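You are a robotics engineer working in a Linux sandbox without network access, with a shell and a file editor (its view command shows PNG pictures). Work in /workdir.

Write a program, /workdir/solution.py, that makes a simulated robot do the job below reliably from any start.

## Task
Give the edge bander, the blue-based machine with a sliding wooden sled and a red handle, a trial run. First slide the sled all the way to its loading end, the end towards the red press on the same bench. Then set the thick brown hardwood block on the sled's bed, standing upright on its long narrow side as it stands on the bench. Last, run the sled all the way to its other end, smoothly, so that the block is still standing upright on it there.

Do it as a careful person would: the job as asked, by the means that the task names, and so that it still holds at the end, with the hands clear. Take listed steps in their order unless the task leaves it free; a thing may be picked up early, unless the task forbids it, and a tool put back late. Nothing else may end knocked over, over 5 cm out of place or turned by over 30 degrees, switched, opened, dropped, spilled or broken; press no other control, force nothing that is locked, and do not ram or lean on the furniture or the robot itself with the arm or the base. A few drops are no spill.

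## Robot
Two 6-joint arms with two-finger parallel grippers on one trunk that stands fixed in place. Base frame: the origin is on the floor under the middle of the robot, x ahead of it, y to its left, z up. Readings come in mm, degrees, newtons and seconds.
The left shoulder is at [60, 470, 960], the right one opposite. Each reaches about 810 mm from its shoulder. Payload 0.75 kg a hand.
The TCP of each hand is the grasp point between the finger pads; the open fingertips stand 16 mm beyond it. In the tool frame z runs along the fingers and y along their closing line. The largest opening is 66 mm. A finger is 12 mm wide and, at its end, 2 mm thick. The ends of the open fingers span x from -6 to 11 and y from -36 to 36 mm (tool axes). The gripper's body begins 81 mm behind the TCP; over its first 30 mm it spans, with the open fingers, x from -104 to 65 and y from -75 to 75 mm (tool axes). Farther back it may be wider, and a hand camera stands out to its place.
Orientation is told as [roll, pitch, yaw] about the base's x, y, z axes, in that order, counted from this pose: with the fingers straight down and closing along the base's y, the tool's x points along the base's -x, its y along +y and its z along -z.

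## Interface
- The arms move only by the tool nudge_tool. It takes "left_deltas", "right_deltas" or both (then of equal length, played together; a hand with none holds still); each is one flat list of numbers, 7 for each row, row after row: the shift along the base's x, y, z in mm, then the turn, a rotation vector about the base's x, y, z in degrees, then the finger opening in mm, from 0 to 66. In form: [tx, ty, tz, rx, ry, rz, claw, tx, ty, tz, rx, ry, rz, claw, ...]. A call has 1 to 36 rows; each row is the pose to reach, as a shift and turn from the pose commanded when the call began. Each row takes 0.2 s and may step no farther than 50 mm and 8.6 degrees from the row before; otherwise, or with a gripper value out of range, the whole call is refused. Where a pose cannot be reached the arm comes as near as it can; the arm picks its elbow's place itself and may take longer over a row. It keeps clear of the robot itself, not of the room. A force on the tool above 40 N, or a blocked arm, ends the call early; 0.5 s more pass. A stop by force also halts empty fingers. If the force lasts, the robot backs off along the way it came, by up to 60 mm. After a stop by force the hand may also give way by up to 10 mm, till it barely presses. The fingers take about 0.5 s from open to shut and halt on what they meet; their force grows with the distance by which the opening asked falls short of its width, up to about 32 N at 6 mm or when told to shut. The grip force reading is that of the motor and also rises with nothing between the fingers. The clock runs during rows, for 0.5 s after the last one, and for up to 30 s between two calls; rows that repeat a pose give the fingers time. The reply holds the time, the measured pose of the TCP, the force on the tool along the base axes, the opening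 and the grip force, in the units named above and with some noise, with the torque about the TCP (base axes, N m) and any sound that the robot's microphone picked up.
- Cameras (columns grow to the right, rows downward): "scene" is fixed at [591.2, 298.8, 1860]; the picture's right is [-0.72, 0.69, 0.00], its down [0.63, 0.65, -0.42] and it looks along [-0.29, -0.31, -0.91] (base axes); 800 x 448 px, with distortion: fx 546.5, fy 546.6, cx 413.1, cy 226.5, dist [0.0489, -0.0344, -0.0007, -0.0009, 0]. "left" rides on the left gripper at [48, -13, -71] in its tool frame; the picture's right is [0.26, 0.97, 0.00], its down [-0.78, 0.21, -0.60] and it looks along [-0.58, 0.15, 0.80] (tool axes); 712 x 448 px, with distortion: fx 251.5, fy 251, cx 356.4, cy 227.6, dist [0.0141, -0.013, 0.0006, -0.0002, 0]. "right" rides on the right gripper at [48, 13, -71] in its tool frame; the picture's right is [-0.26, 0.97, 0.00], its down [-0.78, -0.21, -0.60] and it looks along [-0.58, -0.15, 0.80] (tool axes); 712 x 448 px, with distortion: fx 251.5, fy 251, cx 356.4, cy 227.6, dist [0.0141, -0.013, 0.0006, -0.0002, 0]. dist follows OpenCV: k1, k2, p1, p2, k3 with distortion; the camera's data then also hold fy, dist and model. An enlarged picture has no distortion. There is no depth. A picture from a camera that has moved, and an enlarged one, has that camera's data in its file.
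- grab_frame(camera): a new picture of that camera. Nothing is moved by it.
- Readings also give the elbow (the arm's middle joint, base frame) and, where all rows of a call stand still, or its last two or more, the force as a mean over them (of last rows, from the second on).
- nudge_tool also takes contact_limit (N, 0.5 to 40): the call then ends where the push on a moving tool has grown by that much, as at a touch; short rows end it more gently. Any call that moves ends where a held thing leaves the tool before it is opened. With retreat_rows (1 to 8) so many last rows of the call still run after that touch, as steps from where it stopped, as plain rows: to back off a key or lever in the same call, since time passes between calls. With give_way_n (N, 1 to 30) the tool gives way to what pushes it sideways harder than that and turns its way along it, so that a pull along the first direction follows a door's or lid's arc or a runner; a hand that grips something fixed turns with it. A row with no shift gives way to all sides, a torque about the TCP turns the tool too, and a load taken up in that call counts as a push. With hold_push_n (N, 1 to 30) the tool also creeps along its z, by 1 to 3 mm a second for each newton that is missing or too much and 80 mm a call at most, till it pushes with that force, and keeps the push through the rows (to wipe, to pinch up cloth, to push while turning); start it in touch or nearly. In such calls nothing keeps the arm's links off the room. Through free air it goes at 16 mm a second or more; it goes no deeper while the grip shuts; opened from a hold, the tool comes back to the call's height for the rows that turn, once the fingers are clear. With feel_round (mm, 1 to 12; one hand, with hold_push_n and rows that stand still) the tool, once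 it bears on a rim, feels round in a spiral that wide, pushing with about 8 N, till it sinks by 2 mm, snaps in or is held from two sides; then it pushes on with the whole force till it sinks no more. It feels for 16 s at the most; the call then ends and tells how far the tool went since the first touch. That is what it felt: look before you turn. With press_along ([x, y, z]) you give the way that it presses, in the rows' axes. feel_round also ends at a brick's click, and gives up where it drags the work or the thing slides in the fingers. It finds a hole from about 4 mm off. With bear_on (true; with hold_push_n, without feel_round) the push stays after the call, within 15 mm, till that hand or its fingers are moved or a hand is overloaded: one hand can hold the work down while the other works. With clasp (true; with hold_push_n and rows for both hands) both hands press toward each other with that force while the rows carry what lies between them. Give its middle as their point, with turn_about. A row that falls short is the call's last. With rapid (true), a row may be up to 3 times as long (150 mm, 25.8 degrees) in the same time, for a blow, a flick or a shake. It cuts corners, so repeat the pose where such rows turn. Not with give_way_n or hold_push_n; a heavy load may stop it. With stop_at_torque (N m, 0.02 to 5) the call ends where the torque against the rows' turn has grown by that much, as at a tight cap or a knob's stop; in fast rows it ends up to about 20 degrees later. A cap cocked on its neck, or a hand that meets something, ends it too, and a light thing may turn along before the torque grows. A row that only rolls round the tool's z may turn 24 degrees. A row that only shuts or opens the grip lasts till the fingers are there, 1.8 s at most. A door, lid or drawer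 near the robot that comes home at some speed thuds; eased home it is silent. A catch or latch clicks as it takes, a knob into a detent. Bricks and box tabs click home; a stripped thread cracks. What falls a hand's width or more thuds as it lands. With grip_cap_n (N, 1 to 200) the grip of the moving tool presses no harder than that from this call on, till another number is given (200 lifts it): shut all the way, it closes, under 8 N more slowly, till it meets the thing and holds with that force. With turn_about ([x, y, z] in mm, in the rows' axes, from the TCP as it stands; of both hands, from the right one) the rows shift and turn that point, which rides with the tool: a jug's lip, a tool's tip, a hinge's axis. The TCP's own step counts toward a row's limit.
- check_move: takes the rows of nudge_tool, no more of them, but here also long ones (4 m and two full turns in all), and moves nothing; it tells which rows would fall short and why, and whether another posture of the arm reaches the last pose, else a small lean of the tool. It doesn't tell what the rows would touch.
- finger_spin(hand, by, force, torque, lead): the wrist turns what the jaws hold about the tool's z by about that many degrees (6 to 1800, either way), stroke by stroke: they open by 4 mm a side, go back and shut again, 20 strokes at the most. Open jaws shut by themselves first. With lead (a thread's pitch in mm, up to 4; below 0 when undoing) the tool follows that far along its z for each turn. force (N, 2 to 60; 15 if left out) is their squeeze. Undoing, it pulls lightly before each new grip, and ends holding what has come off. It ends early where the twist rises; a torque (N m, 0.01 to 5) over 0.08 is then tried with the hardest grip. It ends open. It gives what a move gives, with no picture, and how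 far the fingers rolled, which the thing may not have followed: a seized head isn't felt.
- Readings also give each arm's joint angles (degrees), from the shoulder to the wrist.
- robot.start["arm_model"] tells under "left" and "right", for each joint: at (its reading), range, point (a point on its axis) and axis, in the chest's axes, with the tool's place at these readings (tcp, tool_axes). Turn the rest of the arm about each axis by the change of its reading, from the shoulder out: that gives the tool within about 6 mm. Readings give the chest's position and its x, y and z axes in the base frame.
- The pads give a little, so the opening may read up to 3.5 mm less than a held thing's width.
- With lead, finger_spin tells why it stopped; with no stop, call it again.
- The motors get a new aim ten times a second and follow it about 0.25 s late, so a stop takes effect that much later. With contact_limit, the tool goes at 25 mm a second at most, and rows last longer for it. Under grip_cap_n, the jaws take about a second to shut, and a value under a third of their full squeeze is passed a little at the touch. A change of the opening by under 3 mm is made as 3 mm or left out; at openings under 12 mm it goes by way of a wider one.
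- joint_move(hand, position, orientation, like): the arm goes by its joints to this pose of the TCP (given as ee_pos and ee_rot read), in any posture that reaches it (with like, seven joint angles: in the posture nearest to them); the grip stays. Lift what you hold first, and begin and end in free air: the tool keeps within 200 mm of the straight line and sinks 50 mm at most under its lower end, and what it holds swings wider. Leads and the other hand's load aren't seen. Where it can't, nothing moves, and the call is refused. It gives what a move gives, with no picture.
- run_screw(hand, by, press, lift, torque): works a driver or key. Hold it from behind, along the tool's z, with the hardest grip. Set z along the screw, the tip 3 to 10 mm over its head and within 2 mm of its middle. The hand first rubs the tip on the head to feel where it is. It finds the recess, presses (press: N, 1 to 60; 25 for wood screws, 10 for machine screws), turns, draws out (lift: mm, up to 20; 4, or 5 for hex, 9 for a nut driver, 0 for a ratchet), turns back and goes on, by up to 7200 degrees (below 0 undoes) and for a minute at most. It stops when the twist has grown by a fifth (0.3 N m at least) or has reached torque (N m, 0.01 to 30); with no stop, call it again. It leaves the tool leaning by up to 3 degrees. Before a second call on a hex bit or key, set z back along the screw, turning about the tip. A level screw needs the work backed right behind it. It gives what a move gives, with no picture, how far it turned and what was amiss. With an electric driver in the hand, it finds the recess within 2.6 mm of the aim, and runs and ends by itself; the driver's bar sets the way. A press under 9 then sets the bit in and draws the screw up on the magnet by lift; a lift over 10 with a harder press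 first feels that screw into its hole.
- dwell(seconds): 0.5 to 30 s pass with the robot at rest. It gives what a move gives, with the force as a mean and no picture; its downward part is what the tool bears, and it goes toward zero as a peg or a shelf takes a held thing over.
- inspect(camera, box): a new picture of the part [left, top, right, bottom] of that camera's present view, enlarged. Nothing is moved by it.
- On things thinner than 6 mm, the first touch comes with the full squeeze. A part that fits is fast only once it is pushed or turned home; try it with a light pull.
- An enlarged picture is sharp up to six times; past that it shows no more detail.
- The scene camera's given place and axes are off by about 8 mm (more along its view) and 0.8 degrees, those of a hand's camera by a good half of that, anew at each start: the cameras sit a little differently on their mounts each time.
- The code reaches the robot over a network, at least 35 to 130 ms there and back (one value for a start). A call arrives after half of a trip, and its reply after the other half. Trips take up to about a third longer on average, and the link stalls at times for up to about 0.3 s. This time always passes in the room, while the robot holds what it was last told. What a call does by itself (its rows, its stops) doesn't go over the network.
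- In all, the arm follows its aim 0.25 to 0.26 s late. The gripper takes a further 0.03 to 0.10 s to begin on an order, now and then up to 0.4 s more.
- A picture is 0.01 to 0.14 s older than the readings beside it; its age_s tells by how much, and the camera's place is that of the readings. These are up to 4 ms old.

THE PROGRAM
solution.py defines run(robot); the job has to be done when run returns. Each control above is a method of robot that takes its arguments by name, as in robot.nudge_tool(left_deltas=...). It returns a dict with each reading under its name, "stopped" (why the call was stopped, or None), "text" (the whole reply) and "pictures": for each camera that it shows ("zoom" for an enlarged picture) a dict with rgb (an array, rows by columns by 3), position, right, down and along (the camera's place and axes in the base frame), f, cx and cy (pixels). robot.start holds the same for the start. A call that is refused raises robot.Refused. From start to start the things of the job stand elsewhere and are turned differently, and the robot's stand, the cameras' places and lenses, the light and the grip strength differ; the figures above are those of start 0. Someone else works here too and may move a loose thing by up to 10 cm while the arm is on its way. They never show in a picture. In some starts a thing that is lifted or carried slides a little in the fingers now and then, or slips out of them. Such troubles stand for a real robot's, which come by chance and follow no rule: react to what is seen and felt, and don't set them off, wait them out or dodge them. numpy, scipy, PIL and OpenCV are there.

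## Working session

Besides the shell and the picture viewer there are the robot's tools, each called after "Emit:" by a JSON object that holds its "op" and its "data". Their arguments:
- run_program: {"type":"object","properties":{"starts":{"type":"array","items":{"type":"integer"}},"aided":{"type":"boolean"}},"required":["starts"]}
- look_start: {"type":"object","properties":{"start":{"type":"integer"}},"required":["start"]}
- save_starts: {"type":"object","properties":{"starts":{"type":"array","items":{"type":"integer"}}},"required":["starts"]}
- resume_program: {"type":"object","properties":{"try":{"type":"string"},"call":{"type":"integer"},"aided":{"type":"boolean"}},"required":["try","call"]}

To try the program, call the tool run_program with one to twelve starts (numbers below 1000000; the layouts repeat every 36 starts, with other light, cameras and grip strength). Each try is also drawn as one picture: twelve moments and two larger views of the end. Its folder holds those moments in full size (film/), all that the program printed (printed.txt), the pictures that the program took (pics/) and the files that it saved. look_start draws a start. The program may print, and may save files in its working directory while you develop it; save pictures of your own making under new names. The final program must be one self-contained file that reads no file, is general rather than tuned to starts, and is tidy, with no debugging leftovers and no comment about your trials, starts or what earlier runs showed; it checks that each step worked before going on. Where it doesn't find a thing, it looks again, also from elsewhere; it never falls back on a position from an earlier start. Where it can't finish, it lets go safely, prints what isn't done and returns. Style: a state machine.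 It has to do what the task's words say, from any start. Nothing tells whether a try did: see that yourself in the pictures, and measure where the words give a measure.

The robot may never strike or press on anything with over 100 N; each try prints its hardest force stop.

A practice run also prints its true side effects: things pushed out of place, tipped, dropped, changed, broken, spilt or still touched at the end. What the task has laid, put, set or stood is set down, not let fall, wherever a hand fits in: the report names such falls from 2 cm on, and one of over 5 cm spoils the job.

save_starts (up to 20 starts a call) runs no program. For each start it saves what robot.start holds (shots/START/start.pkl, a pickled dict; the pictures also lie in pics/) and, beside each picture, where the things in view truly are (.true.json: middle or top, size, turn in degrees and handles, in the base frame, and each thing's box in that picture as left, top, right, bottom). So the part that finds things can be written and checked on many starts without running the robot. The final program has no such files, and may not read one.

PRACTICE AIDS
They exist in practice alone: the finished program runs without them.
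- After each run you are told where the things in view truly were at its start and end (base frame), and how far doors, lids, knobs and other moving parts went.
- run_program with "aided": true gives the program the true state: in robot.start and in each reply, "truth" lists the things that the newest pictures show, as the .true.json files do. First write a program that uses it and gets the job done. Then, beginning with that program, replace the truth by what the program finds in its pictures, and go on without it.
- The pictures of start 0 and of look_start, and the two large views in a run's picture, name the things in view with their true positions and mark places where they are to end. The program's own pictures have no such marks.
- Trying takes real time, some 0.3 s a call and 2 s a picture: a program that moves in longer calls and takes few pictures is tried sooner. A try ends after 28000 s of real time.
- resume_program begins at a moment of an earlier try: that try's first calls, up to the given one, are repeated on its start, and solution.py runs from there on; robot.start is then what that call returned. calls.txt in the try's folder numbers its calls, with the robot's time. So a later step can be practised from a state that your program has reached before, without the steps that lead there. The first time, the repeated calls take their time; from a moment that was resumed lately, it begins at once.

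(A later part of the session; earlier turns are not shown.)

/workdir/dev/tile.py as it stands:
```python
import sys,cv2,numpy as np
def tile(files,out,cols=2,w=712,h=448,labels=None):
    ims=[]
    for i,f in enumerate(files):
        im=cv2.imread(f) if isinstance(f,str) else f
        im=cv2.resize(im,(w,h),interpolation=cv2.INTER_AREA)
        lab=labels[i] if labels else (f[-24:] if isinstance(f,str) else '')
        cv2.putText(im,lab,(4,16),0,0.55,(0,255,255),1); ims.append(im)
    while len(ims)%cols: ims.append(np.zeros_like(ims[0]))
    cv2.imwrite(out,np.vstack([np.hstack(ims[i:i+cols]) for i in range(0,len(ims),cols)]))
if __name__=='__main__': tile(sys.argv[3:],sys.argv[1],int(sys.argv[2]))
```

Emit:
{"op": "run_program", "data": {"starts": [108,123,124,125,126,128,129,130,132,135,136,137], "aided": true}}

```text
start 108: the program ran to its end; ended at 139 s after 71 calls; force stops 1, the hardest at 40 N; side effects: none; picture: runs/010_start108/film.png
truly, at the start (base frame, mm): bander sled middle [496.0, -77.0, 909.0], slid to 120.0 (shut 0.0, open 280.0); hardwood block middle [315.0, 347.0, 892.0], turned 91.0 degrees; bander sled bed top [524.0, -83.0, 910.0], turned -90.0 degrees; glue roller middle [600.0, -112.0, 936.0], turned to -0.0 degrees (shut 0.0, open 360.0); glue roller arm middle [622.0, -112.0, 967.0], slid to -0.0 (shut 0.0, open 30.0); bander heater switch middle [622.0, -268.0, 955.0], turned to -24.0 degrees (shut -24.0, open 24.0); glue heat dial middle [622.0, -345.0, 950.0], turned to -0.0 degrees (shut 0.0, open 120.0); plywood core middle [463.0, 380.0, 859.0], turned -90.0 degrees
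truly, at the end (base frame, mm): bander sled middle [496.0, -237.0, 909.0], slid to 280.0 (shut 0.0, open 280.0); hardwood block middle [502.0, -238.0, 953.0], turned 90.0 degrees; bander sled bed top [524.0, -243.0, 910.0], turned -90.0 degrees; teak moulding piece middle [384.0, -570.0, 864.0], turned -90.0 degrees; plywood core middle [484.0, 377.0, 859.0], turned -91.0 degrees; glue heat dial middle [622.0, -345.0, 950.0], turned to -0.0 degrees (shut 0.0, open 120.0); bander heater switch middle [622.0, -268.0, 955.0], turned to -24.0 degrees (shut -24.0, open 24.0)
truly, parts that move: bander sled slides from 0 (shut) to 280 (open) mm: 120 at the start, -0 to 280 on the way, 280 at the end; glue roller turns from 0 (shut) to 360 (open) degrees: -0 at the start, -0 to -0 on the way, -0 at the end; glue roller arm slides from 0 (shut) to 30 (open) mm: -0 at the start, -0 to -0 on the way, -0 at the end; bander heater switch turns from -24 (shut) to 24 (open) degrees: -24 at the start, -24 to -24 on the way, -24 at the end; glue heat dial turns from 0 (shut) to 120 (open) degrees: -0 at the start, -0 to -0 on the way, -0 at the end; press heater switch turns from -24 (shut) to 24 (open) degrees: -24 at the start, -24 to -24 on the way, -24 at the end
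   !! t=30 stopped in row 3 (right hand): the force on the tool passed its limit at 40 N (the readings are fro
   plan a=92 lean 45 tgt [106.   10.   36.5] gate [ 20.  290.    8.8] g[15.  18.5]
Done.

start 123: the program ran to its end; ended at 143 s after 70 calls; force stops 0; side effects: none; picture: runs/010_start123/film.png
truly, at the start (base frame, mm): bander sled middle [446.0, -177.0, 909.0], slid to 120.0 (shut 0.0, open 280.0); hardwood block middle [425.0, 283.0, 892.0], turned -115.0 degrees; bander sled bed top [474.0, -183.0, 910.0], turned -90.0 degrees; bander heater switch middle [572.0, -368.0, 955.0], turned to -24.0 degrees (shut -24.0, open 24.0); glue roller middle [550.0, -212.0, 936.0], turned to -0.0 degrees (shut 0.0, open 360.0); glue roller arm middle [572.0, -212.0, 967.0], slid to -0.0 (shut 0.0, open 30.0); glue heat dial middle [572.0, -445.0, 950.0], turned to -0.0 degrees (shut 0.0, open 120.0); teak moulding piece middle [334.0, -670.0, 864.0], turned -90.0 degrees
truly, at the end (base frame, mm): bander sled middle [446.0, -337.0, 909.0], slid to 280.0 (shut 0.0, open 280.0); hardwood block middle [448.0, -332.0, 953.0], turned 89.0 degrees; press heater switch middle [422.0, 455.0, 915.0], turned to -24.0 degrees (shut -24.0, open 24.0); glue heat dial middle [572.0, -445.0, 950.0], turned to -0.0 degrees (shut 0.0, open 120.0); bander heater switch middle [572.0, -368.0, 955.0], turned to -24.0 degrees (shut -24.0, open 24.0); teak moulding piece middle [334.0, -670.0, 864.0], turned -90.0 degrees; glue brush middle [304.0, 670.0, 858.0], turned -90.0 degrees; press wheel middle [570.0, 670.0, 1115.0], turned to 0.0 degrees (shut 0.0, open 1080.0); press platen middle [554.0, 670.0, 970.0], slid to 0.0 (shut 0.0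, open 60.0); glue roller middle [550.0, -212.0, 936.0], turned to -0.0 degrees (shut 0.0, open 360.0); glue roller arm middle [572.0, -212.0, 967.0], slid to -0.0 (shut 0.0, open 30.0)
truly, parts that move: bander sled slides from 0 (shut) to 280 (open) mm: 120 at the start, -0 to 280 on the way, 280 at the end; bander heater switch turns from -24 (shut) to 24 (open) degrees: -24 at the start, -24 to -24 on the way, -24 at the end; glue roller turns from 0 (shut) to 360 (open) degrees: -0 at the start, -0 to -0 on the way, -0 at the end; glue roller arm slides from 0 (shut) to 30 (open) mm: -0 at the start, -0 to -0 on the way, -0 at the end; glue heat dial turns from 0 (shut) to 120 (open) degrees: -0 at the start, -0 to -0 on the way, -0 at the end; press heater switch turns from -24 (shut) to 24 (open) degrees: -24 at the start, -24 to -24 on the way, -24 at the end; press platen slides from 0 (shut) to 60 (open) mm: 0 at the start, 0 to 0 on the way, 0 at the end; press wheel turns from 0 (shut) to 1080 (open) degrees: 0 at the start, 0 to 0 on the way, 0 at the end
   plan a=244 lean 45 tgt [106.   10.   36.5] gate [ 20.  290.   13.1] g[15.  18.5]
Done.

start 124: the program ran to its end; ended at 136 s after 69 calls; force stops 1, the hardest at 40 N; side effects: none; picture: runs/010_start124/film.png
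truly, at the start (base frame, mm): bander sled middle [496.0, -76.0, 909.0], slid to 120.0 (shut 0.0, open 280.0); hardwood block middle [353.0, 387.0, 892.0], turned -104.0 degrees; bander sled bed top [524.0, -83.0, 910.0], turned -90.0 degrees; glue roller middle [600.0, -112.0, 936.0], turned to -0.0 degrees (shut 0.0, open 360.0); glue roller arm middle [622.0, -112.0, 967.0], slid to -0.0 (shut 0.0, open 30.0); plywood core middle [492.0, 380.0, 859.0], turned -90.0 degrees; bander heater switch middle [622.0, -268.0, 955.0], turned to -24.0 degrees (shut -24.0, open 24.0)
truly, at the end (base frame, mm): bander sled middle [496.0, -236.0, 909.0], slid to 280.0 (shut 0.0, open 280.0); hardwood block middle [497.0, -226.0, 953.0], turned -90.0 degrees; bander sled bed top [524.0, -243.0, 910.0], turned -90.0 degrees; press heater switch middle [472.0, 555.0, 915.0], turned to -24.0 degrees (shut -24.0, open 24.0); teak moulding piece middle [384.0, -570.0, 864.0], turned -90.0 degrees; plywood core middle [492.0, 380.0, 859.0], turned -90.0 degrees; glue heat dial middle [622.0, -345.0, 950.0], turned to -0.0 degrees (shut 0.0, open 120.0); bander heater switch middle [622.0, -268.0, 955.0], turned to -24.0 degrees (shut -24.0, open 24.0)
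truly, parts that move: bander sled slides from 0 (shut) to 280 (open) mm: 120 at the start, -0 to 280 on the way, 280 at the end; glue roller turns from 0 (shut) to 360 (open) degrees: -0 at the start, -0 to -0 on the way, -0 at the end; glue roller arm slides from 0 (shut) to 30 (open) mm: -0 at the start, -0 to -0 on the way, -0 at the end; bander heater switch turns from -24 (shut) to 24 (open) degrees: -24 at the start, -24 to -24 on the way, -24 at the end; glue heat dial turns from 0 (shut) to 120 (open) degrees: -0 at the start, -0 to -0 on the way, -0 at the end; press heater switch turns from -24 (shut) to 24 (open) degrees: -24 at the start, -24 to -24 on the way, -24 at the end; press wheel turns from 0 (shut) to 1080 (open) degrees: 0 at the start, 0 to 0 on the way, 0 at the end; press platen slides from 0 (shut) to 60 (open) mm: 0 at the start, 0 to 0 on the way, 0 at the end
   !! t=27 stopped in row 4 (right hand): the force on the tool passed its limit at 40 N (the readings are fro
   plan a=77 lean 40 tgt [106.   10.   36.5] gate [ 20.  290.    6.7] g[15.  18.5]
Done.

start 125: the program ran to its end; ended at 172 s after 79 calls; force stops 0; side effects: none; picture: runs/010_start125/film.png
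truly, at the start (base frame, mm): bander sled middle [496.0, -76.0, 909.0], slid to 120.0 (shut 0.0, open 280.0); hardwood block middle [412.0, 398.0, 892.0], turned 86.0 degrees; bander sled bed top [524.0, -83.0, 910.0], turned -90.0 degrees; teak moulding piece middle [384.0, -570.0, 864.0], turned -90.0 degrees; glue roller middle [600.0, -112.0, 936.0], turned to -0.0 degrees (shut 0.0, open 360.0); glue roller arm middle [622.0, -112.0, 967.0], slid to -0.0 (shut 0.0, open 30.0)
truly, at the end (base frame, mm): bander sled middle [496.0, -236.0, 909.0], slid to 280.0 (shut 0.0, open 280.0); hardwood block middle [497.0, -233.0, 953.0], turned -91.0 degrees; teak moulding piece middle [384.0, -570.0, 864.0], turned -90.0 degrees; press heater switch middle [472.0, 555.0, 915.0], turned to -24.0 degrees (shut -24.0, open 24.0); glue heat dial middle [622.0, -345.0, 950.0], turned to -0.0 degrees (shut 0.0, open 120.0); bander heater switch middle [622.0, -268.0, 955.0], turned to -24.0 degrees (shut -24.0, open 24.0)
truly, parts that move: bander sled slides from 0 (shut) to 280 (open) mm: 120 at the start, -0 to 280 on the way, 280 at the end; glue roller turns from 0 (shut) to 360 (open) degrees: -0 at the start, -0 to -0 on the way, -0 at the end; glue roller arm slides from 0 (shut) to 30 (open) mm: -0 at the start, -0 to -0 on the way, -0 at the end; glue heat dial turns from 0 (shut) to 120 (open) degrees: -0 at the start, -0 to -0 on the way, -0 at the end; bander heater switch turns from -24 (shut) to 24 (open) degrees: -24 at the start, -24 to -24 on the way, -24 at the end; press heater switch turns from -24 (shut) to 24 (open) degrees: -24 at the start, -24 to -24 on the way, -24 at the end; press platen slides from 0 (shut) to 60 (open) mm: 0 at the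 start, 0 to 0 on the way, 0 at the end; press wheel turns from 0 (shut) to 1080 (open) degrees: 0 at the start, 0 to 0 on the way, 0 at the end
   plan a=268 lean 40 tgt [106.   10.   36.5] gate [ 20.  290.    2.8] g[15.  18.5]
   !! t=70 stopped in row 23 (left hand): the held thing left the tool; the commanded pose is now the measured
   plan a=179 lean 40 tgt [106.   10.   36.5] gate [ 20.  290.    7.7] g[15.  18.5]
Done.

start 126: the program ran to its end; ended at 140 s after 71 calls; force stops 0; side effects: none; picture: runs/010_start126/film.png
truly, at the start (base frame, mm): bander sled middle [496.0, -176.0, 909.0], slid to 120.0 (shut 0.0, open 280.0); hardwood block middle [436.0, 246.0, 892.0], turned -96.0 degrees; bander sled bed top [524.0, -183.0, 910.0], turned -90.0 degrees; glue roller middle [600.0, -212.0, 936.0], turned to -0.0 degrees (shut 0.0, open 360.0); glue roller arm middle [622.0, -212.0, 967.0], slid to -0.0 (shut 0.0, open 30.0); bander heater switch middle [622.0, -368.0, 955.0], turned to -24.0 degrees (shut -24.0, open 24.0); glue heat dial middle [622.0, -445.0, 950.0], turned to -0.0 degrees (shut 0.0, open 120.0)
truly, at the end (base frame, mm): bander sled middle [496.0, -336.0, 909.0], slid to 280.0 (shut 0.0, open 280.0); hardwood block middle [494.0, -323.0, 953.0], turned 94.0 degrees; bander sled bed top [524.0, -343.0, 910.0], turned -90.0 degrees; press heater switch middle [472.0, 455.0, 915.0], turned to -24.0 degrees (shut -24.0, open 24.0); teak moulding piece middle [384.0, -670.0, 864.0], turned -90.0 degrees; glue brush middle [354.0, 670.0, 858.0], turned -90.0 degrees; glue heat dial middle [622.0, -445.0, 950.0], turned to -0.0 degrees (shut 0.0, open 120.0); bander heater switch middle [622.0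, -368.0, 955.0], turned to -24.0 degrees (shut -24.0, open 24.0); press wheel middle [619.0, 670.0, 1115.0], turned to 0.0 degrees (shut 0.0, open 1080.0); press platen middle [604.0, 670.0, 970.0], slid to 0.0 (shut 0.0, open 60.0); glue roller middle [600.0, -212.0, 936.0], turned to -0.0 degrees (shut 0.0, open 360.0); glue roller arm middle [622.0, -212.0, 967.0], slid to -0.0 (shut 0.0, open 30.0)
truly, parts that move: bander sled slides from 0 (shut) to 280 (open) mm: 120 at the start, -0 to 280 on the way, 280 at the end; glue roller turns from 0 (shut) to 360 (open) degrees: -0 at the start, -0 to -0 on the way, -0 at the end; glue roller arm slides from 0 (shut) to 30 (open) mm: -0 at the start, -0 to -0 on the way, -0 at the end; bander heater switch turns from -24 (shut) to 24 (open) degrees: -24 at the start, -24 to -24 on the way, -24 at the end; glue heat dial turns from 0 (shut) to 120 (open) degrees: -0 at the start, -0 to -0 on the way, -0 at the end; press heater switch turns from -24 (shut) to 24 (open) degrees: -24 at the start, -24 to -24 on the way, -24 at the end; press platen slides from 0 (shut) to 60 (open) mm: 0 at the start, 0 to 0 on the way, 0 at the end; press wheel turns from 0 (shut) to 1080 (open) degrees: 0 at the start, 0 to 0 on the way, 0 at the end
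   plan a=266 lean 45 tgt [106.   18.   36.5] gate [ 20.  290.    9.6] g[15.  18.5]
Done.

start 128: the program ran to its end; ended at 135 s after 68 calls; force stops 0; side effects: none; picture: runs/010_start128/film.png
truly, at the start (base frame, mm): bander sled middle [446.0, -177.0, 909.0], slid to 120.0 (shut 0.0, open 280.0); hardwood block middle [345.0, 304.0, 892.0], turned 126.0 degrees; bander sled bed top [474.0, -183.0, 910.0], turned -90.0 degrees; glue roller middle [550.0, -212.0, 936.0], turned to -0.0 degrees (shut 0.0, open 360.0); glue roller arm middle [572.0, -212.0, 967.0], slid to -0.0 (shut 0.0, open 30.0); bander heater switch middle [572.0, -368.0, 955.0], turned to -24.0 degrees (shut -24.0, open 24.0); glue heat dial middle [572.0, -445.0, 950.0], turned to -0.0 degrees (shut 0.0, open 120.0); plywood core middle [579.0, 280.0, 859.0], turned -90.0 degrees
truly, at the end (base frame, mm): bander sled middle [446.0, -337.0, 909.0], slid to 280.0 (shut 0.0, open 280.0); hardwood block middle [453.0, -334.0, 953.0], turned 92.0 degrees; bander sled bed top [474.0, -343.0, 910.0], turned -90.0 degrees; press heater switch middle [422.0, 455.0, 915.0], turned to -24.0 degrees (shut -24.0, open 24.0); glue heat dial middle [572.0, -445.0, 950.0], turned to -0.0 degrees (shut 0.0, open 120.0); bander heater switch middle [572.0, -368.0, 955.0], turned to -24.0 degrees (shut -24.0, open 24.0); teak moulding piece middle [334.0, -670.0, 864.0], turned -90.0 degrees; glue brush middle [304.0, 670.0, 858.0], turned -90.0 degrees; glue roller middle [550.0, -212.0, 936.0], turned to -0.0 degrees (shut 0.0, open 360.0); glue roller arm middle [572.0, -212.0, 967.0], slid to -0.0 (shut 0.0, open 30.0); plywood core middle [579.0, 280.0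, 859.0], turned -90.0 degrees
truly, parts that move: bander sled slides from 0 (shut) to 280 (open) mm: 120 at the start, -0 to 280 on the way, 280 at the end; glue roller turns from 0 (shut) to 360 (open) degrees: -0 at the start, -0 to -0 on the way, -0 at the end; glue roller arm slides from 0 (shut) to 30 (open) mm: -0 at the start, -0 to -0 on the way, -0 at the end; bander heater switch turns from -24 (shut) to 24 (open) degrees: -24 at the start, -24 to -24 on the way, -24 at the end; glue heat dial turns from 0 (shut) to 120 (open) degrees: -0 at the start, -0 to -0 on the way, -0 at the end; press heater switch turns from -24 (shut) to 24 (open) degrees: -24 at the start, -24 to -24 on the way, -24 at the end; press wheel turns from 0 (shut) to 1080 (open) degrees: 0 at the start, 0 to 0 on the way, 0 at the end; press platen slides from 0 (shut) to 60 (open) mm: 0 at the start, 0 to 0 on the way, 0 at the end
   plan a=126 lean 50 tgt [106.   10.   36.5] gate [ 20. 290.   7.] g[15.  18.5]
   !! t=125 None | ["right hand out of reach, approached as far as the arm can: row 1 (row 1: the arm can't ta
Done.

start 129: the program ran to its end; ended at 159 s after 82 calls; force stops 0; side effects: none; picture: runs/010_start129/film.png
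truly, at the start (base frame, mm): bander sled middle [546.0, -126.0, 909.0], slid to 120.0 (shut 0.0, open 280.0); hardwood block middle [426.0, 357.0, 892.0], turned -59.0 degrees; bander sled bed top [574.0, -133.0, 910.0], turned -90.0 degrees; teak moulding piece middle [434.0, -620.0, 864.0], turned -90.0 degrees; disc sander start button middle [545.0, -1067.0, 926.0], slid to -0.0 (shut 0.0, open 4.0)
truly, at the end (base frame, mm): bander sled middle [546.0, -286.0, 909.0], slid to 280.0 (shut 0.0, open 280.0); hardwood block middle [550.0, -275.0, 953.0], turned -81.0 degrees; bander sled bed top [574.0, -293.0, 910.0], turned -90.0 degrees; press heater switch middle [522.0, 505.0, 915.0], turned to -24.0 degrees (shut -24.0, open 24.0); teak moulding piece middle [434.0, -620.0, 864.0], turned -90.0 degrees; glue brush middle [404.0, 720.0, 858.0], turned -90.0 degrees; glue heat dial middle [672.0, -395.0, 950.0], turned to -0.0 degrees (shut 0.0, open 120.0); bander heater switch middle [672.0, -318.0, 955.0], turned to -24.0 degrees (shut -24.0, open 24.0)
truly, parts that move: bander sled slides from 0 (shut) to 280 (open) mm: 120 at the start, -0 to 280 on the way, 280 at the end; disc sander start button slides from 0 (shut) to 4 (open) mm: -0 at the start, -0 to -0 on the way, -0 at the end; glue heat dial turns from 0 (shut) to 120 (open) degrees: -0 at the start, -0 to -0 on the way, -0 at the end; bander heater switch turns from -24 (shut) to 24 (open) degrees: -24 at the start, -24 to -24 on the way, -24 at the end; glue roller turns from 0 (shut) to 360 (open) degrees: -0 at the start, -0 to -0 on the way, -0 at the end; glue roller arm slides from 0 (shut) to 30 (open) mm: -0 at the start, -0 to -0 on the way, -0 at the end; press heater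 switch turns from -24 (shut) to 24 (open) degrees: -24 at the start, -24 to -24 on the way, -24 at the end; press platen slides from 0 (shut) to 60 (open) mm: 0 at the start, 0 to 0 on the way, 0 at the end
   plan a=120 lean 60 tgt [106.   18.   36.5] gate [ 20.  290.    8.6] g[15.  18.5]
   plan a=120 lean 60 tgt [106.   18.   36.5] gate [ 20.  290.    8.6] g[15.  18.5]
   plan a=120 lean 60 tgt [106.   18.   36.5] gate [ 20.  290.    8.6] g[15.  18.5]
Done.

start 130: the program ran to its end; ended at 130 s after 64 calls; force stops 0; side effects: none; picture: runs/010_start130/film.png
truly, at the start (base frame, mm): bander sled middle [496.0, -127.0, 909.0], slid to 120.0 (shut 0.0, open 280.0); hardwood block middle [396.0, 312.0, 892.0], turned 109.0 degrees; bander sled bed top [524.0, -133.0, 910.0], turned -90.0 degrees; glue roller middle [600.0, -162.0, 936.0], turned to -0.0 degrees (shut 0.0, open 360.0); glue roller arm middle [622.0, -162.0, 967.0], slid to -0.0 (shut 0.0, open 30.0); bander heater switch middle [622.0, -318.0, 955.0], turned to -24.0 degrees (shut -24.0, open 24.0); glue heat dial middle [622.0, -395.0, 950.0], turned to -0.0 degrees (shut 0.0, open 120.0)
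truly, at the end (base frame, mm): bander sled middle [496.0, -287.0, 909.0], slid to 280.0 (shut 0.0, open 280.0); hardwood block middle [494.0, -284.0, 953.0], turned 89.0 degrees; bander sled bed top [524.0, -293.0, 910.0], turned -90.0 degrees; press heater switch middle [472.0, 505.0, 915.0], turned to -24.0 degrees (shut -24.0, open 24.0); teak moulding piece middle [384.0, -620.0, 864.0], turned -90.0 degrees; glue heat dial middle [622.0, -395.0, 950.0], turned to -0.0 degrees (shut 0.0, open 120.0); bander heater switch middle [622.0, -318.0, 955.0], turned to -24.0 degrees (shut -24.0, open 24.0); glue brush middle [354.0, 720.0, 858.0], turned -90.0 degrees; plywood core middle [603.0, 330.0, 859.0], turned -90.0 degrees
truly, parts that move: bander sled slides from 0 (shut) to 280 (open) mm: 120 at the start, -0 to 280 on the way, 280 at the end; glue roller turns from 0 (shut) to 360 (open) degrees: -0 at the start, -0 to -0 on the way, -0 at the end; glue roller arm slides from 0 (shut) to 30 (open) mm: -0 at the start, -0 to -0 on the way, -0 at the end; bander heater switch turns from -24 (shut) to 24 (open) degrees: -24 at the start, -24 to -24 on the way, -24 at the end; glue heat dial turns from 0 (shut) to 120 (open) degrees: -0 at the start, -0 to -0 on the way, -0 at the end; press heater switch turns from -24 (shut) to 24 (open) degrees: -24 at the start, -24 to -24 on the way, -24 at the end; press platen slides from 0 (shut) to 60 (open) mm: 0 at the start, 0 to 0 on the way, 0 at the end; press wheel turns from 0 (shut) to 1080 (open) degrees: 0 at the start, 0 to 0 on the way, 0 at the end
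   plan a=109 lean 50 tgt [106.   10.   36.5] gate [ 20. 290.   8.] g[15.  18.5]
Done.

start 132: the program ran to its end; ended at 143 s after 72 calls; force stops 0; side effects: none; picture: runs/010_start132/film.png
truly, at the start (base frame, mm): bander sled middle [496.0, -126.0, 909.0], slid to 120.0 (shut 0.0, open 280.0); hardwood block middle [515.0, 278.0, 892.0], turned 58.0 degrees; bander sled bed top [524.0, -133.0, 910.0], turned -90.0 degrees; teak moulding piece middle [384.0, -620.0, 864.0], turned -90.0 degrees; glue roller middle [600.0, -162.0, 936.0], turned to -0.0 degrees (shut 0.0, open 360.0); glue roller arm middle [622.0, -162.0, 967.0], slid to -0.0 (shut 0.0, open 30.0)
truly, at the end (base frame, mm): bander sled middle [496.0, -286.0, 909.0], slid to 280.0 (shut 0.0, open 280.0); hardwood block middle [501.0, -279.0, 953.0], turned -82.0 degrees; bander sled bed top [524.0, -293.0, 910.0], turned -90.0 degrees; press heater switch middle [472.0, 505.0, 915.0], turned to -24.0 degrees (shut -24.0, open 24.0); teak moulding piece middle [384.0, -620.0, 864.0], turned -90.0 degrees; glue heat dial middle [622.0, -395.0, 950.0], turned to -0.0 degrees (shut 0.0, open 120.0); bander heater switch middle [622.0, -318.0, 955.0], turned to -24.0 degrees (shut -24.0, open 24.0); glue brush middle [354.0, 720.0, 858.0], turned -90.0 degrees
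truly, parts that move: bander sled slides from 0 (shut) to 280 (open) mm: 120 at the start, -0 to 280 on the way, 280 at the end; glue roller turns from 0 (shut) to 360 (open) degrees: -0 at the start, -0 to -0 on the way, -0 at the end; glue roller arm slides from 0 (shut) to 30 (open) mm: -0 at the start, -0 to -0 on the way, -0 at the end; glue heat dial turns from 0 (shut) to 120 (open) degrees: -0 at the start, -0 to -0 on the way, -0 at the end; bander heater switch turns from -24 (shut) to 24 (open) degrees: -24 at the start, -24 to -24 on the way, -24 at the end; press heater switch turns from -24 (shut) to 24 (open) degrees: -24 at the start, -24 to -24 on the way, -24 at the end; press wheel turns from 0 (shut) to 1080 (open) degrees: 0 at the start, 0 to 0 on the way, 0 at the end; press platen slides from 0 (shut) to 60 (open) mm: 0 at the start, 0 to 0 on the way, 0 at the end
   plan a=239 lean 40 tgt [106.   18.   36.5] gate [121.9 290.2   5.5] g[15.  18.5]
Done.

start 135: the program ran to its end; ended at 218 s after 110 calls; force stops 0; side effects: bander sled was not taken as far as it goes; picture: runs/010_start135/film.png
truly, at the start (base frame, mm): bander sled middle [546.0, -177.0, 909.0], slid to 120.0 (shut 0.0, open 280.0); hardwood block middle [484.0, 183.0, 892.0], turned 177.0 degrees; bander sled bed top [574.0, -183.0, 910.0], turned -90.0 degrees; teak moulding piece middle [434.0, -670.0, 864.0], turned -90.0 degrees
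truly, at the end (base frame, mm): bander sled middle [546.0, -57.0, 909.0], slid to 0.0 (shut 0.0, open 280.0); hardwood block middle [478.0, 174.0, 892.0], turned 173.0 degrees; bander sled bed top [574.0, -63.0, 910.0], turned -90.0 degrees; press heater switch middle [522.0, 455.0, 915.0], turned to -24.0 degrees (shut -24.0, open 24.0); teak moulding piece middle [434.0, -670.0, 864.0], turned -90.0 degrees; glue heat dial middle [672.0, -445.0, 950.0], turned to -0.0 degrees (shut 0.0, open 120.0); bander heater switch middle [672.0, -368.0, 955.0], turned to -24.0 degrees (shut -24.0, open 24.0)
truly, parts that move: bander sled slides from 0 (shut) to 280 (open) mm: 120 at the start, -0 to 120.3 on the way, 0 at the end; glue heat dial turns from 0 (shut) to 120 (open) degrees: -0 at the start, -0 to -0 on the way, -0 at the end; bander heater switch turns from -24 (shut) to 24 (open) degrees: -24 at the start, -24 to -24 on the way, -24 at the end; glue roller turns from 0 (shut) to 360 (open) degrees: -0 at the start, -0 to -0 on the way, -0 at the end; glue roller arm slides from 0 (shut) to 30 (open) mm: -0 at the start, -0 to -0 on the way, -0 at the end; press heater switch turns from -24 (shut) to 24 (open) degrees: -24 at the start, -24 to -24 on the way, -24 at the end; press platen slides from 0 (shut) to 60 (open) mm: 0 at the start, 0 to 0 on the way, 0 at the end; press wheel turns from 0 (shut) to 1080 (open) degrees: 0 at the start, 0 to 0 on the way, 0 at the end
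   plan a=177 lean 60 tgt [106.   18.   36.5] gate [106.   18.   86.5] g[15.  18.5]
   plan a=177 lean 60 tgt [106.   18.   36.5] gate [106.   18.   86.5] g[15.  18.5]
   plan a=177 lean 60 tgt [106.   18.   36.5] gate [106.   18.   86.5] g[15.  18.5]
   plan a=177 lean 60 tgt [106.   18.   36.5] gate [106.   18.   86.5] g[15.  18.5]
   plan a=177 lean 60 tgt [106.   18.   36.5] gate [106.   18.   86.5] g[15.  18.5]
   !! t=140 stopped in row 11 (left hand): the held thing left the tool; the commanded pose is now the measure
   plan a=173 lean 60 tgt [106.   18.   36.5] gate [106.   18.   86.5] g[15.  18.5]
   plan a=173 lean 60 tgt [106.   18.   36.5] gate [106.   18.   86.5] g[15.  18.5]
   plan a=173 lean 60 tgt [106.   18.   36.5] gate [106.   18.   86.5] g[15.  18.5]
Not done: the block does not stand on the sled's bed; the sled has not been run to its other end with the bloc

start 136: the program ran to its end; ended at 147 s after 76 calls; force stops 1, the hardest at 40 N; side effects: none; picture: runs/010_start136/film.png
truly, at the start (base frame, mm): bander sled middle [496.0, -77.0, 909.0], slid to 120.0 (shut 0.0, open 280.0); hardwood block middle [423.0, 299.0, 892.0], turned 151.0 degrees; bander sled bed top [524.0, -83.0, 910.0], turned -90.0 degrees; teak moulding piece middle [384.0, -570.0, 864.0], turned -90.0 degrees; glue roller middle [600.0, -112.0, 936.0], turned to -0.0 degrees (shut 0.0, open 360.0); glue roller arm middle [622.0, -112.0, 967.0], slid to -0.0 (shut 0.0, open 30.0)
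truly, at the end (base frame, mm): bander sled middle [496.0, -237.0, 909.0], slid to 280.0 (shut 0.0, open 280.0); hardwood block middle [494.0, -232.0, 953.0], turned 90.0 degrees; bander sled bed top [524.0, -243.0, 910.0], turned -90.0 degrees; press heater switch middle [472.0, 555.0, 915.0], turned to -24.0 degrees (shut -24.0, open 24.0); teak moulding piece middle [384.0, -570.0, 864.0], turned -90.0 degrees; glue heat dial middle [622.0, -345.0, 950.0], turned to -0.0 degrees (shut 0.0, open 120.0); bander heater switch middle [622.0, -268.0, 955.0], turned to -24.0 degrees (shut -24.0, open 24.0)
truly, parts that move: bander sled slides from 0 (shut) to 280 (open) mm: 120 at the start, -0 to 280 on the way, 280 at the end; glue roller turns from 0 (shut) to 360 (open) degrees: -0 at the start, -0 to -0 on the way, -0 at the end; glue roller arm slides from 0 (shut) to 30 (open) mm: -0 at the start, -0 to -0 on the way, -0 at the end; glue heat dial turns from 0 (shut) to 120 (open) degrees: -0 at the start, -0 to -0 on the way, -0 at the end; bander heater switch turns from -24 (shut) to 24 (open) degrees: -24 at the start, -24 to -24 on the way, -24 at the end; press heater switch turns from -24 (shut) to 24 (open) degrees: -24 at the start, -24 to -24 on the way, -24 at the end; press platen slides from 0 (shut) to 60 (open) mm: 0 at the start, 0 to 0 on the way, 0 at the end; press wheel turns from 0 (shut) to 1080 (open) degrees: 0 at the start, 0 to 0 on the way, 0 at the end
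   !! t=31 stopped in row 3 (right hand): the force on the tool passed its limit at 40 N (the readings are fro
   plan a=151 lean 45 tgt [106.   10.   36.5] gate [ 20.  290.    6.6] g[15.  18.5]
   !! t=136 None | ["right hand out of reach, approached as far as the arm can: row 1 (row 1: the arm can't ta
Done.

start 137: the program ran to its end; ended at 131 s after 68 calls; force stops 0; side effects: none; picture: runs/010_start137/film.png
truly, at the start (base frame, mm): bander sled middle [496.0, -127.0, 909.0], slid to 120.0 (shut 0.0, open 280.0); hardwood block middle [363.0, 397.0, 892.0], turned 26.0 degrees; bander sled bed top [524.0, -133.0, 910.0], turned -90.0 degrees; teak moulding piece middle [384.0, -620.0, 864.0], turned -90.0 degrees
truly, at the end (base frame, mm): bander sled middle [496.0, -287.0, 909.0], slid to 280.0 (shut 0.0, open 280.0); hardwood block middle [493.0, -285.0, 953.0], turned -90.0 degrees; bander sled bed top [524.0, -293.0, 910.0], turned -90.0 degrees; press heater switch middle [472.0, 505.0, 915.0], turned to -24.0 degrees (shut -24.0, open 24.0); teak moulding piece middle [384.0, -620.0, 864.0], turned -90.0 degrees; glue heat dial middle [622.0, -395.0, 950.0], turned to -0.0 degrees (shut 0.0, open 120.0); bander heater switch middle [622.0, -318.0, 955.0], turned to -24.0 degrees (shut -24.0, open 24.0); glue brush middle [354.0, 720.0, 858.0], turned -90.0 degrees
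truly, parts that move: bander sled slides from 0 (shut) to 280 (open) mm: 120 at the start, -0 to 280 on the way, 280 at the end; glue heat dial turns from 0 (shut) to 120 (open) degrees: -0 at the start, -0 to -0 on the way, -0 at the end; bander heater switch turns from -24 (shut) to 24 (open) degrees: -24 at the start, -24 to -24 on the way, -24 at the end; glue roller turns from 0 (shut) to 360 (open) degrees: -0 at the start, -0 to -0 on the way, -0 at the end; glue roller arm slides from 0 (shut) to 30 (open) mm: -0 at the start, -0 to -0 on the way, -0 at the end; press heater switch turns from -24 (shut) to 24 (open) degrees: -24 at the start, -24 to -24 on the way, -24 at the end; press platen slides from 0 (shut) to 60 (open) mm: 0 at the start, 0 to 0 on the way, 0 at the end; press wheel turns from 0 (shut) to 1080 (open) degrees: 0 at the start, 0 to 0 on the way, 0 at the end
   plan a=205 lean 55 tgt [106.   10.   36.5] gate [106.   10.   86.5] g[15.  18.5]
Done.
```

```bash
cd /workdir; python dev/carry.py runs/010*; R=runs/010_start135; ls $R | grep left_block | head -8; python dev/tile.py dev/t.png 2 $(ls $R/f*left_block.jpg | head -4)
```

```text
010_start108  |FIND B(315,347,892|91|0) |APPR d6q99 |ALIG d9q98 d1q97 |GRIP |CARR 950/-6 947/-3 1022/-14 1026/-10 |LINE <T18 t4 S13 q84> |SET_ <T18 t4 S12 q84> 1023/-9 1022/-7 1019/-7 1016/-7 1012/-8 1011/-7 1010/-5 1010/-2 <T2 t3 S-3 q80> |RELE |CHEC <T0 t0 S-4 q92>
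010_start123  |FIND B(425,283,892|-115|0) |APPR d4q90 |ALIG d4q83 |GRIP |CARR 932/-13 946/-13 956/-4 963/4 1019/-9 1024/-6 |LINE <T54 t5 S48 q80> |SET_ <T54 t5 S48 q78> 993/-0 991/0 988/1 984/-0 980/-1 979/0 976/0 974/1 972/2 972/5 972/8 <T2 t5 S-4 q81> |RELE |CHEC <T0 t0 S-5 q95>
010_start124  |FIND B(353,387,892|-104|0) |APPR d10q95 |ALIG d9q80 d1q82 |GRIP |CARR 947/-11 940/-12 1030/-17 1027/-12 |LINE <T54 t3 S48 q73> |SET_ <T54 t3 S48 q73> 993/-7 990/-6 987/-7 983/-7 981/-7 979/-6 975/-6 974/-4 974/-2 974/1 <T2 t2 S-3 q80> |RELE |CHEC <T0 t0 S-5 q90>
010_start125  |FIND B(412,398,892|86|0) |APPR d4q93 |ALIG d3q85 |GRIP |CARR 936/-12 946/-12 !!SLIP 958/7 |RELE |FIND B(410,361,892|-3|0) |APPR d2q98 |ALIG d4q91 |GRIP |CARR 939/-12 958/-2 1026/-14 1031/-10 |LINE <T60 t2 S59 q71> |SET_ <T60 t2 S58 q71> 988/-7 982/-10 981/-8 979/-6 978/-5 976/-3 976/-1 <T2 t2 S0 q81> |RELE |CHEC <T0 t0 S-1 q86>
010_start126  |FIND B(436,246,892|-96|0) |APPR d9q68 |ALIG d12q95 d2q96 |GRIP |CARR 920/-18 937/-18 952/-7 962/3 1015/-12 1025/-6 |LINE <T50 t7 S45 q76> 1026/-6 |SET_ <T50 t7 S45 q72> 994/-12 991/-12 985/-15 981/-16 979/-15 976/-15 976/-12 976/-9 <T2 t3 S-4 q76> |RELE |CHEC <T0 t0 S-4 q91>
010_start128  |FIND B(345,304,892|126|0) |APPR d1q00 |ALIG d7q97 |GRIP |CARR 938/-4 950/2 1022/-11 1026/-8 |LINE <T62 t3 S60 q75> |SET_ <T62 t3 S61 q74> 984/-2 980/-2 978/-2 975/-2 971/-3 968/-3 968/0 966/1 965/3 <T2 t2 S-1 q78> |RELE |CHEC <T0 t0 S-2 q83>
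010_start129  |FIND B(426,357,892|-59|0) |APPR d22q70 |APPR d21q00 |APPR d22q65 d4q00 d3q00 d10q00 |ALIG d23q99 d3q79 |GRIP |CARR 928/-8 948/-1 1013/-18 1022/-17 1025/-11 |LINE <T70 t1 S66 q79> 1008/-28 |SET_ <T52 t1 S48 q77> 979/-21 976/-21 974/-20 973/-18 972/-16 971/-14 <T16 t0 S13 q80> 969/-13 968/-11 965/-11 964/-9 964/-6 963/-4 <T8 t1 S5 q81> |RELE |CHEC <T0 t0 S-5 q91>
010_start130  |FIND B(396,312,892|109|0) |APPR d11q96 |ALIG d7q84 |GRIP |CARR 942/-5 954/2 1023/-12 1030/-6 |LINE <T24 t1 S23 q81> 1045/-7 |SET_ <T38 t1 S37 q79> 1019/-10 1016/-10 1012/-10 1009/-11 1007/-10 1007/-7 1007/-4 <T0 t0 S-0 q81> |RELE |CHEC <T0 t0 S-1 q84>
010_start132  |FIND B(515,278,892|58|0) |APPR d6q93 |ALIG d4q95 |GRIP |CARR 920/-23 946/-19 946/-15 960/-2 1014/-23 1027/-22 1039/-7 |LINE <T28 t8 S28 q81> 1041/-23 |SET_ <T30 t9 S30 q82> 1041/-17 1039/-16 1033/-19 1026/-23 1024/-22 1022/-21 1019/-21 1016/-21 1013/-21 1011/-20 1011/-17 1011/-14 <T2 t5 S2 q88> |RELE |CHEC <T0 t0 S-0 q94>
010_start135  |FIND B(484,183,892|177|0) |APPR d7q00 |ALIG d23q70 d18q80 |FIND |APPR d7q99 |ALIG d17q63 d4q46 d4q33 d10q51 d24q81 |FIND |APPR d8q99 |ALIG d13q80 d11q65 d10q57 d13q56 d3q33 d11q20 d6q54 d18q52 d26q70 |FIND |APPR d7q99 |ALIG d12q81 d10q64 d7q58 d11q52 d13q32 d3q06 d26q62 d18q50 d18q52 |FIND |APPR d8q00 |ALIG d21q71 d12q90 d7q70 |GRIP |CARR !!SLIP 1000/-31 |RELE |FIND B(478,174,892|173|0) |APPR d7q92 |ALIG d10q79 d12q63 d4q51 d6q62 d36q45 d11q62 d3q57 d16q57 d2q28 |FIND |APPR d7q93 |ALIG d11q80 d14q62 d8q64 d3q50 d4q46 d15q65 d9q32 d8q63 d5q51 |FIND |APPR d7q94 |ALIG d19q69 d16q76 d23q48 d29q55 d21q46 d16q38 |GIVE
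010_start136  |FIND B(423,299,892|151|0) |APPR d3q96 |ALIG d13q82 d11q84 d2q85 |GRIP |CARR 929/-18 939/-17 950/-4 1014/-19 1026/-10 |LINE <T78 t6 S75 q78> 1024/-12 |SET_ <T78 t5 S74 q73> 971/-7 968/-6 965/-6 960/-8 959/-6 956/-6 952/-7 952/-4 950/-3 950/-1 <T2 t3 S-2 q79> |RELE |CHEC <T0 t0 S-4 q94>
010_start137  |FIND B(363,397,892|26|0) |APPR d11q96 |ALIG d18q95 d1q99 |GRIP |CARR 1019/-5 1017/-10 |LINE <T40 t4 S37 q77> 1008/-20 |SET_ <T30 t5 S29 q86> 997/-18 995/-16 993/-16 992/-14 989/-14 987/-13 984/-12 982/-12 982/-9 980/-8 979/-6 <T4 t4 S1 q84> |RELE |CHEC <T0 t0 S-3 q88>
f08left_block.jpg
f09left_block.jpg
f10left_block.jpg
f12left_block.jpg
f13left_block.jpg
f14left_block.jpg
f16left_block.jpg
f17left_block.jpg
```

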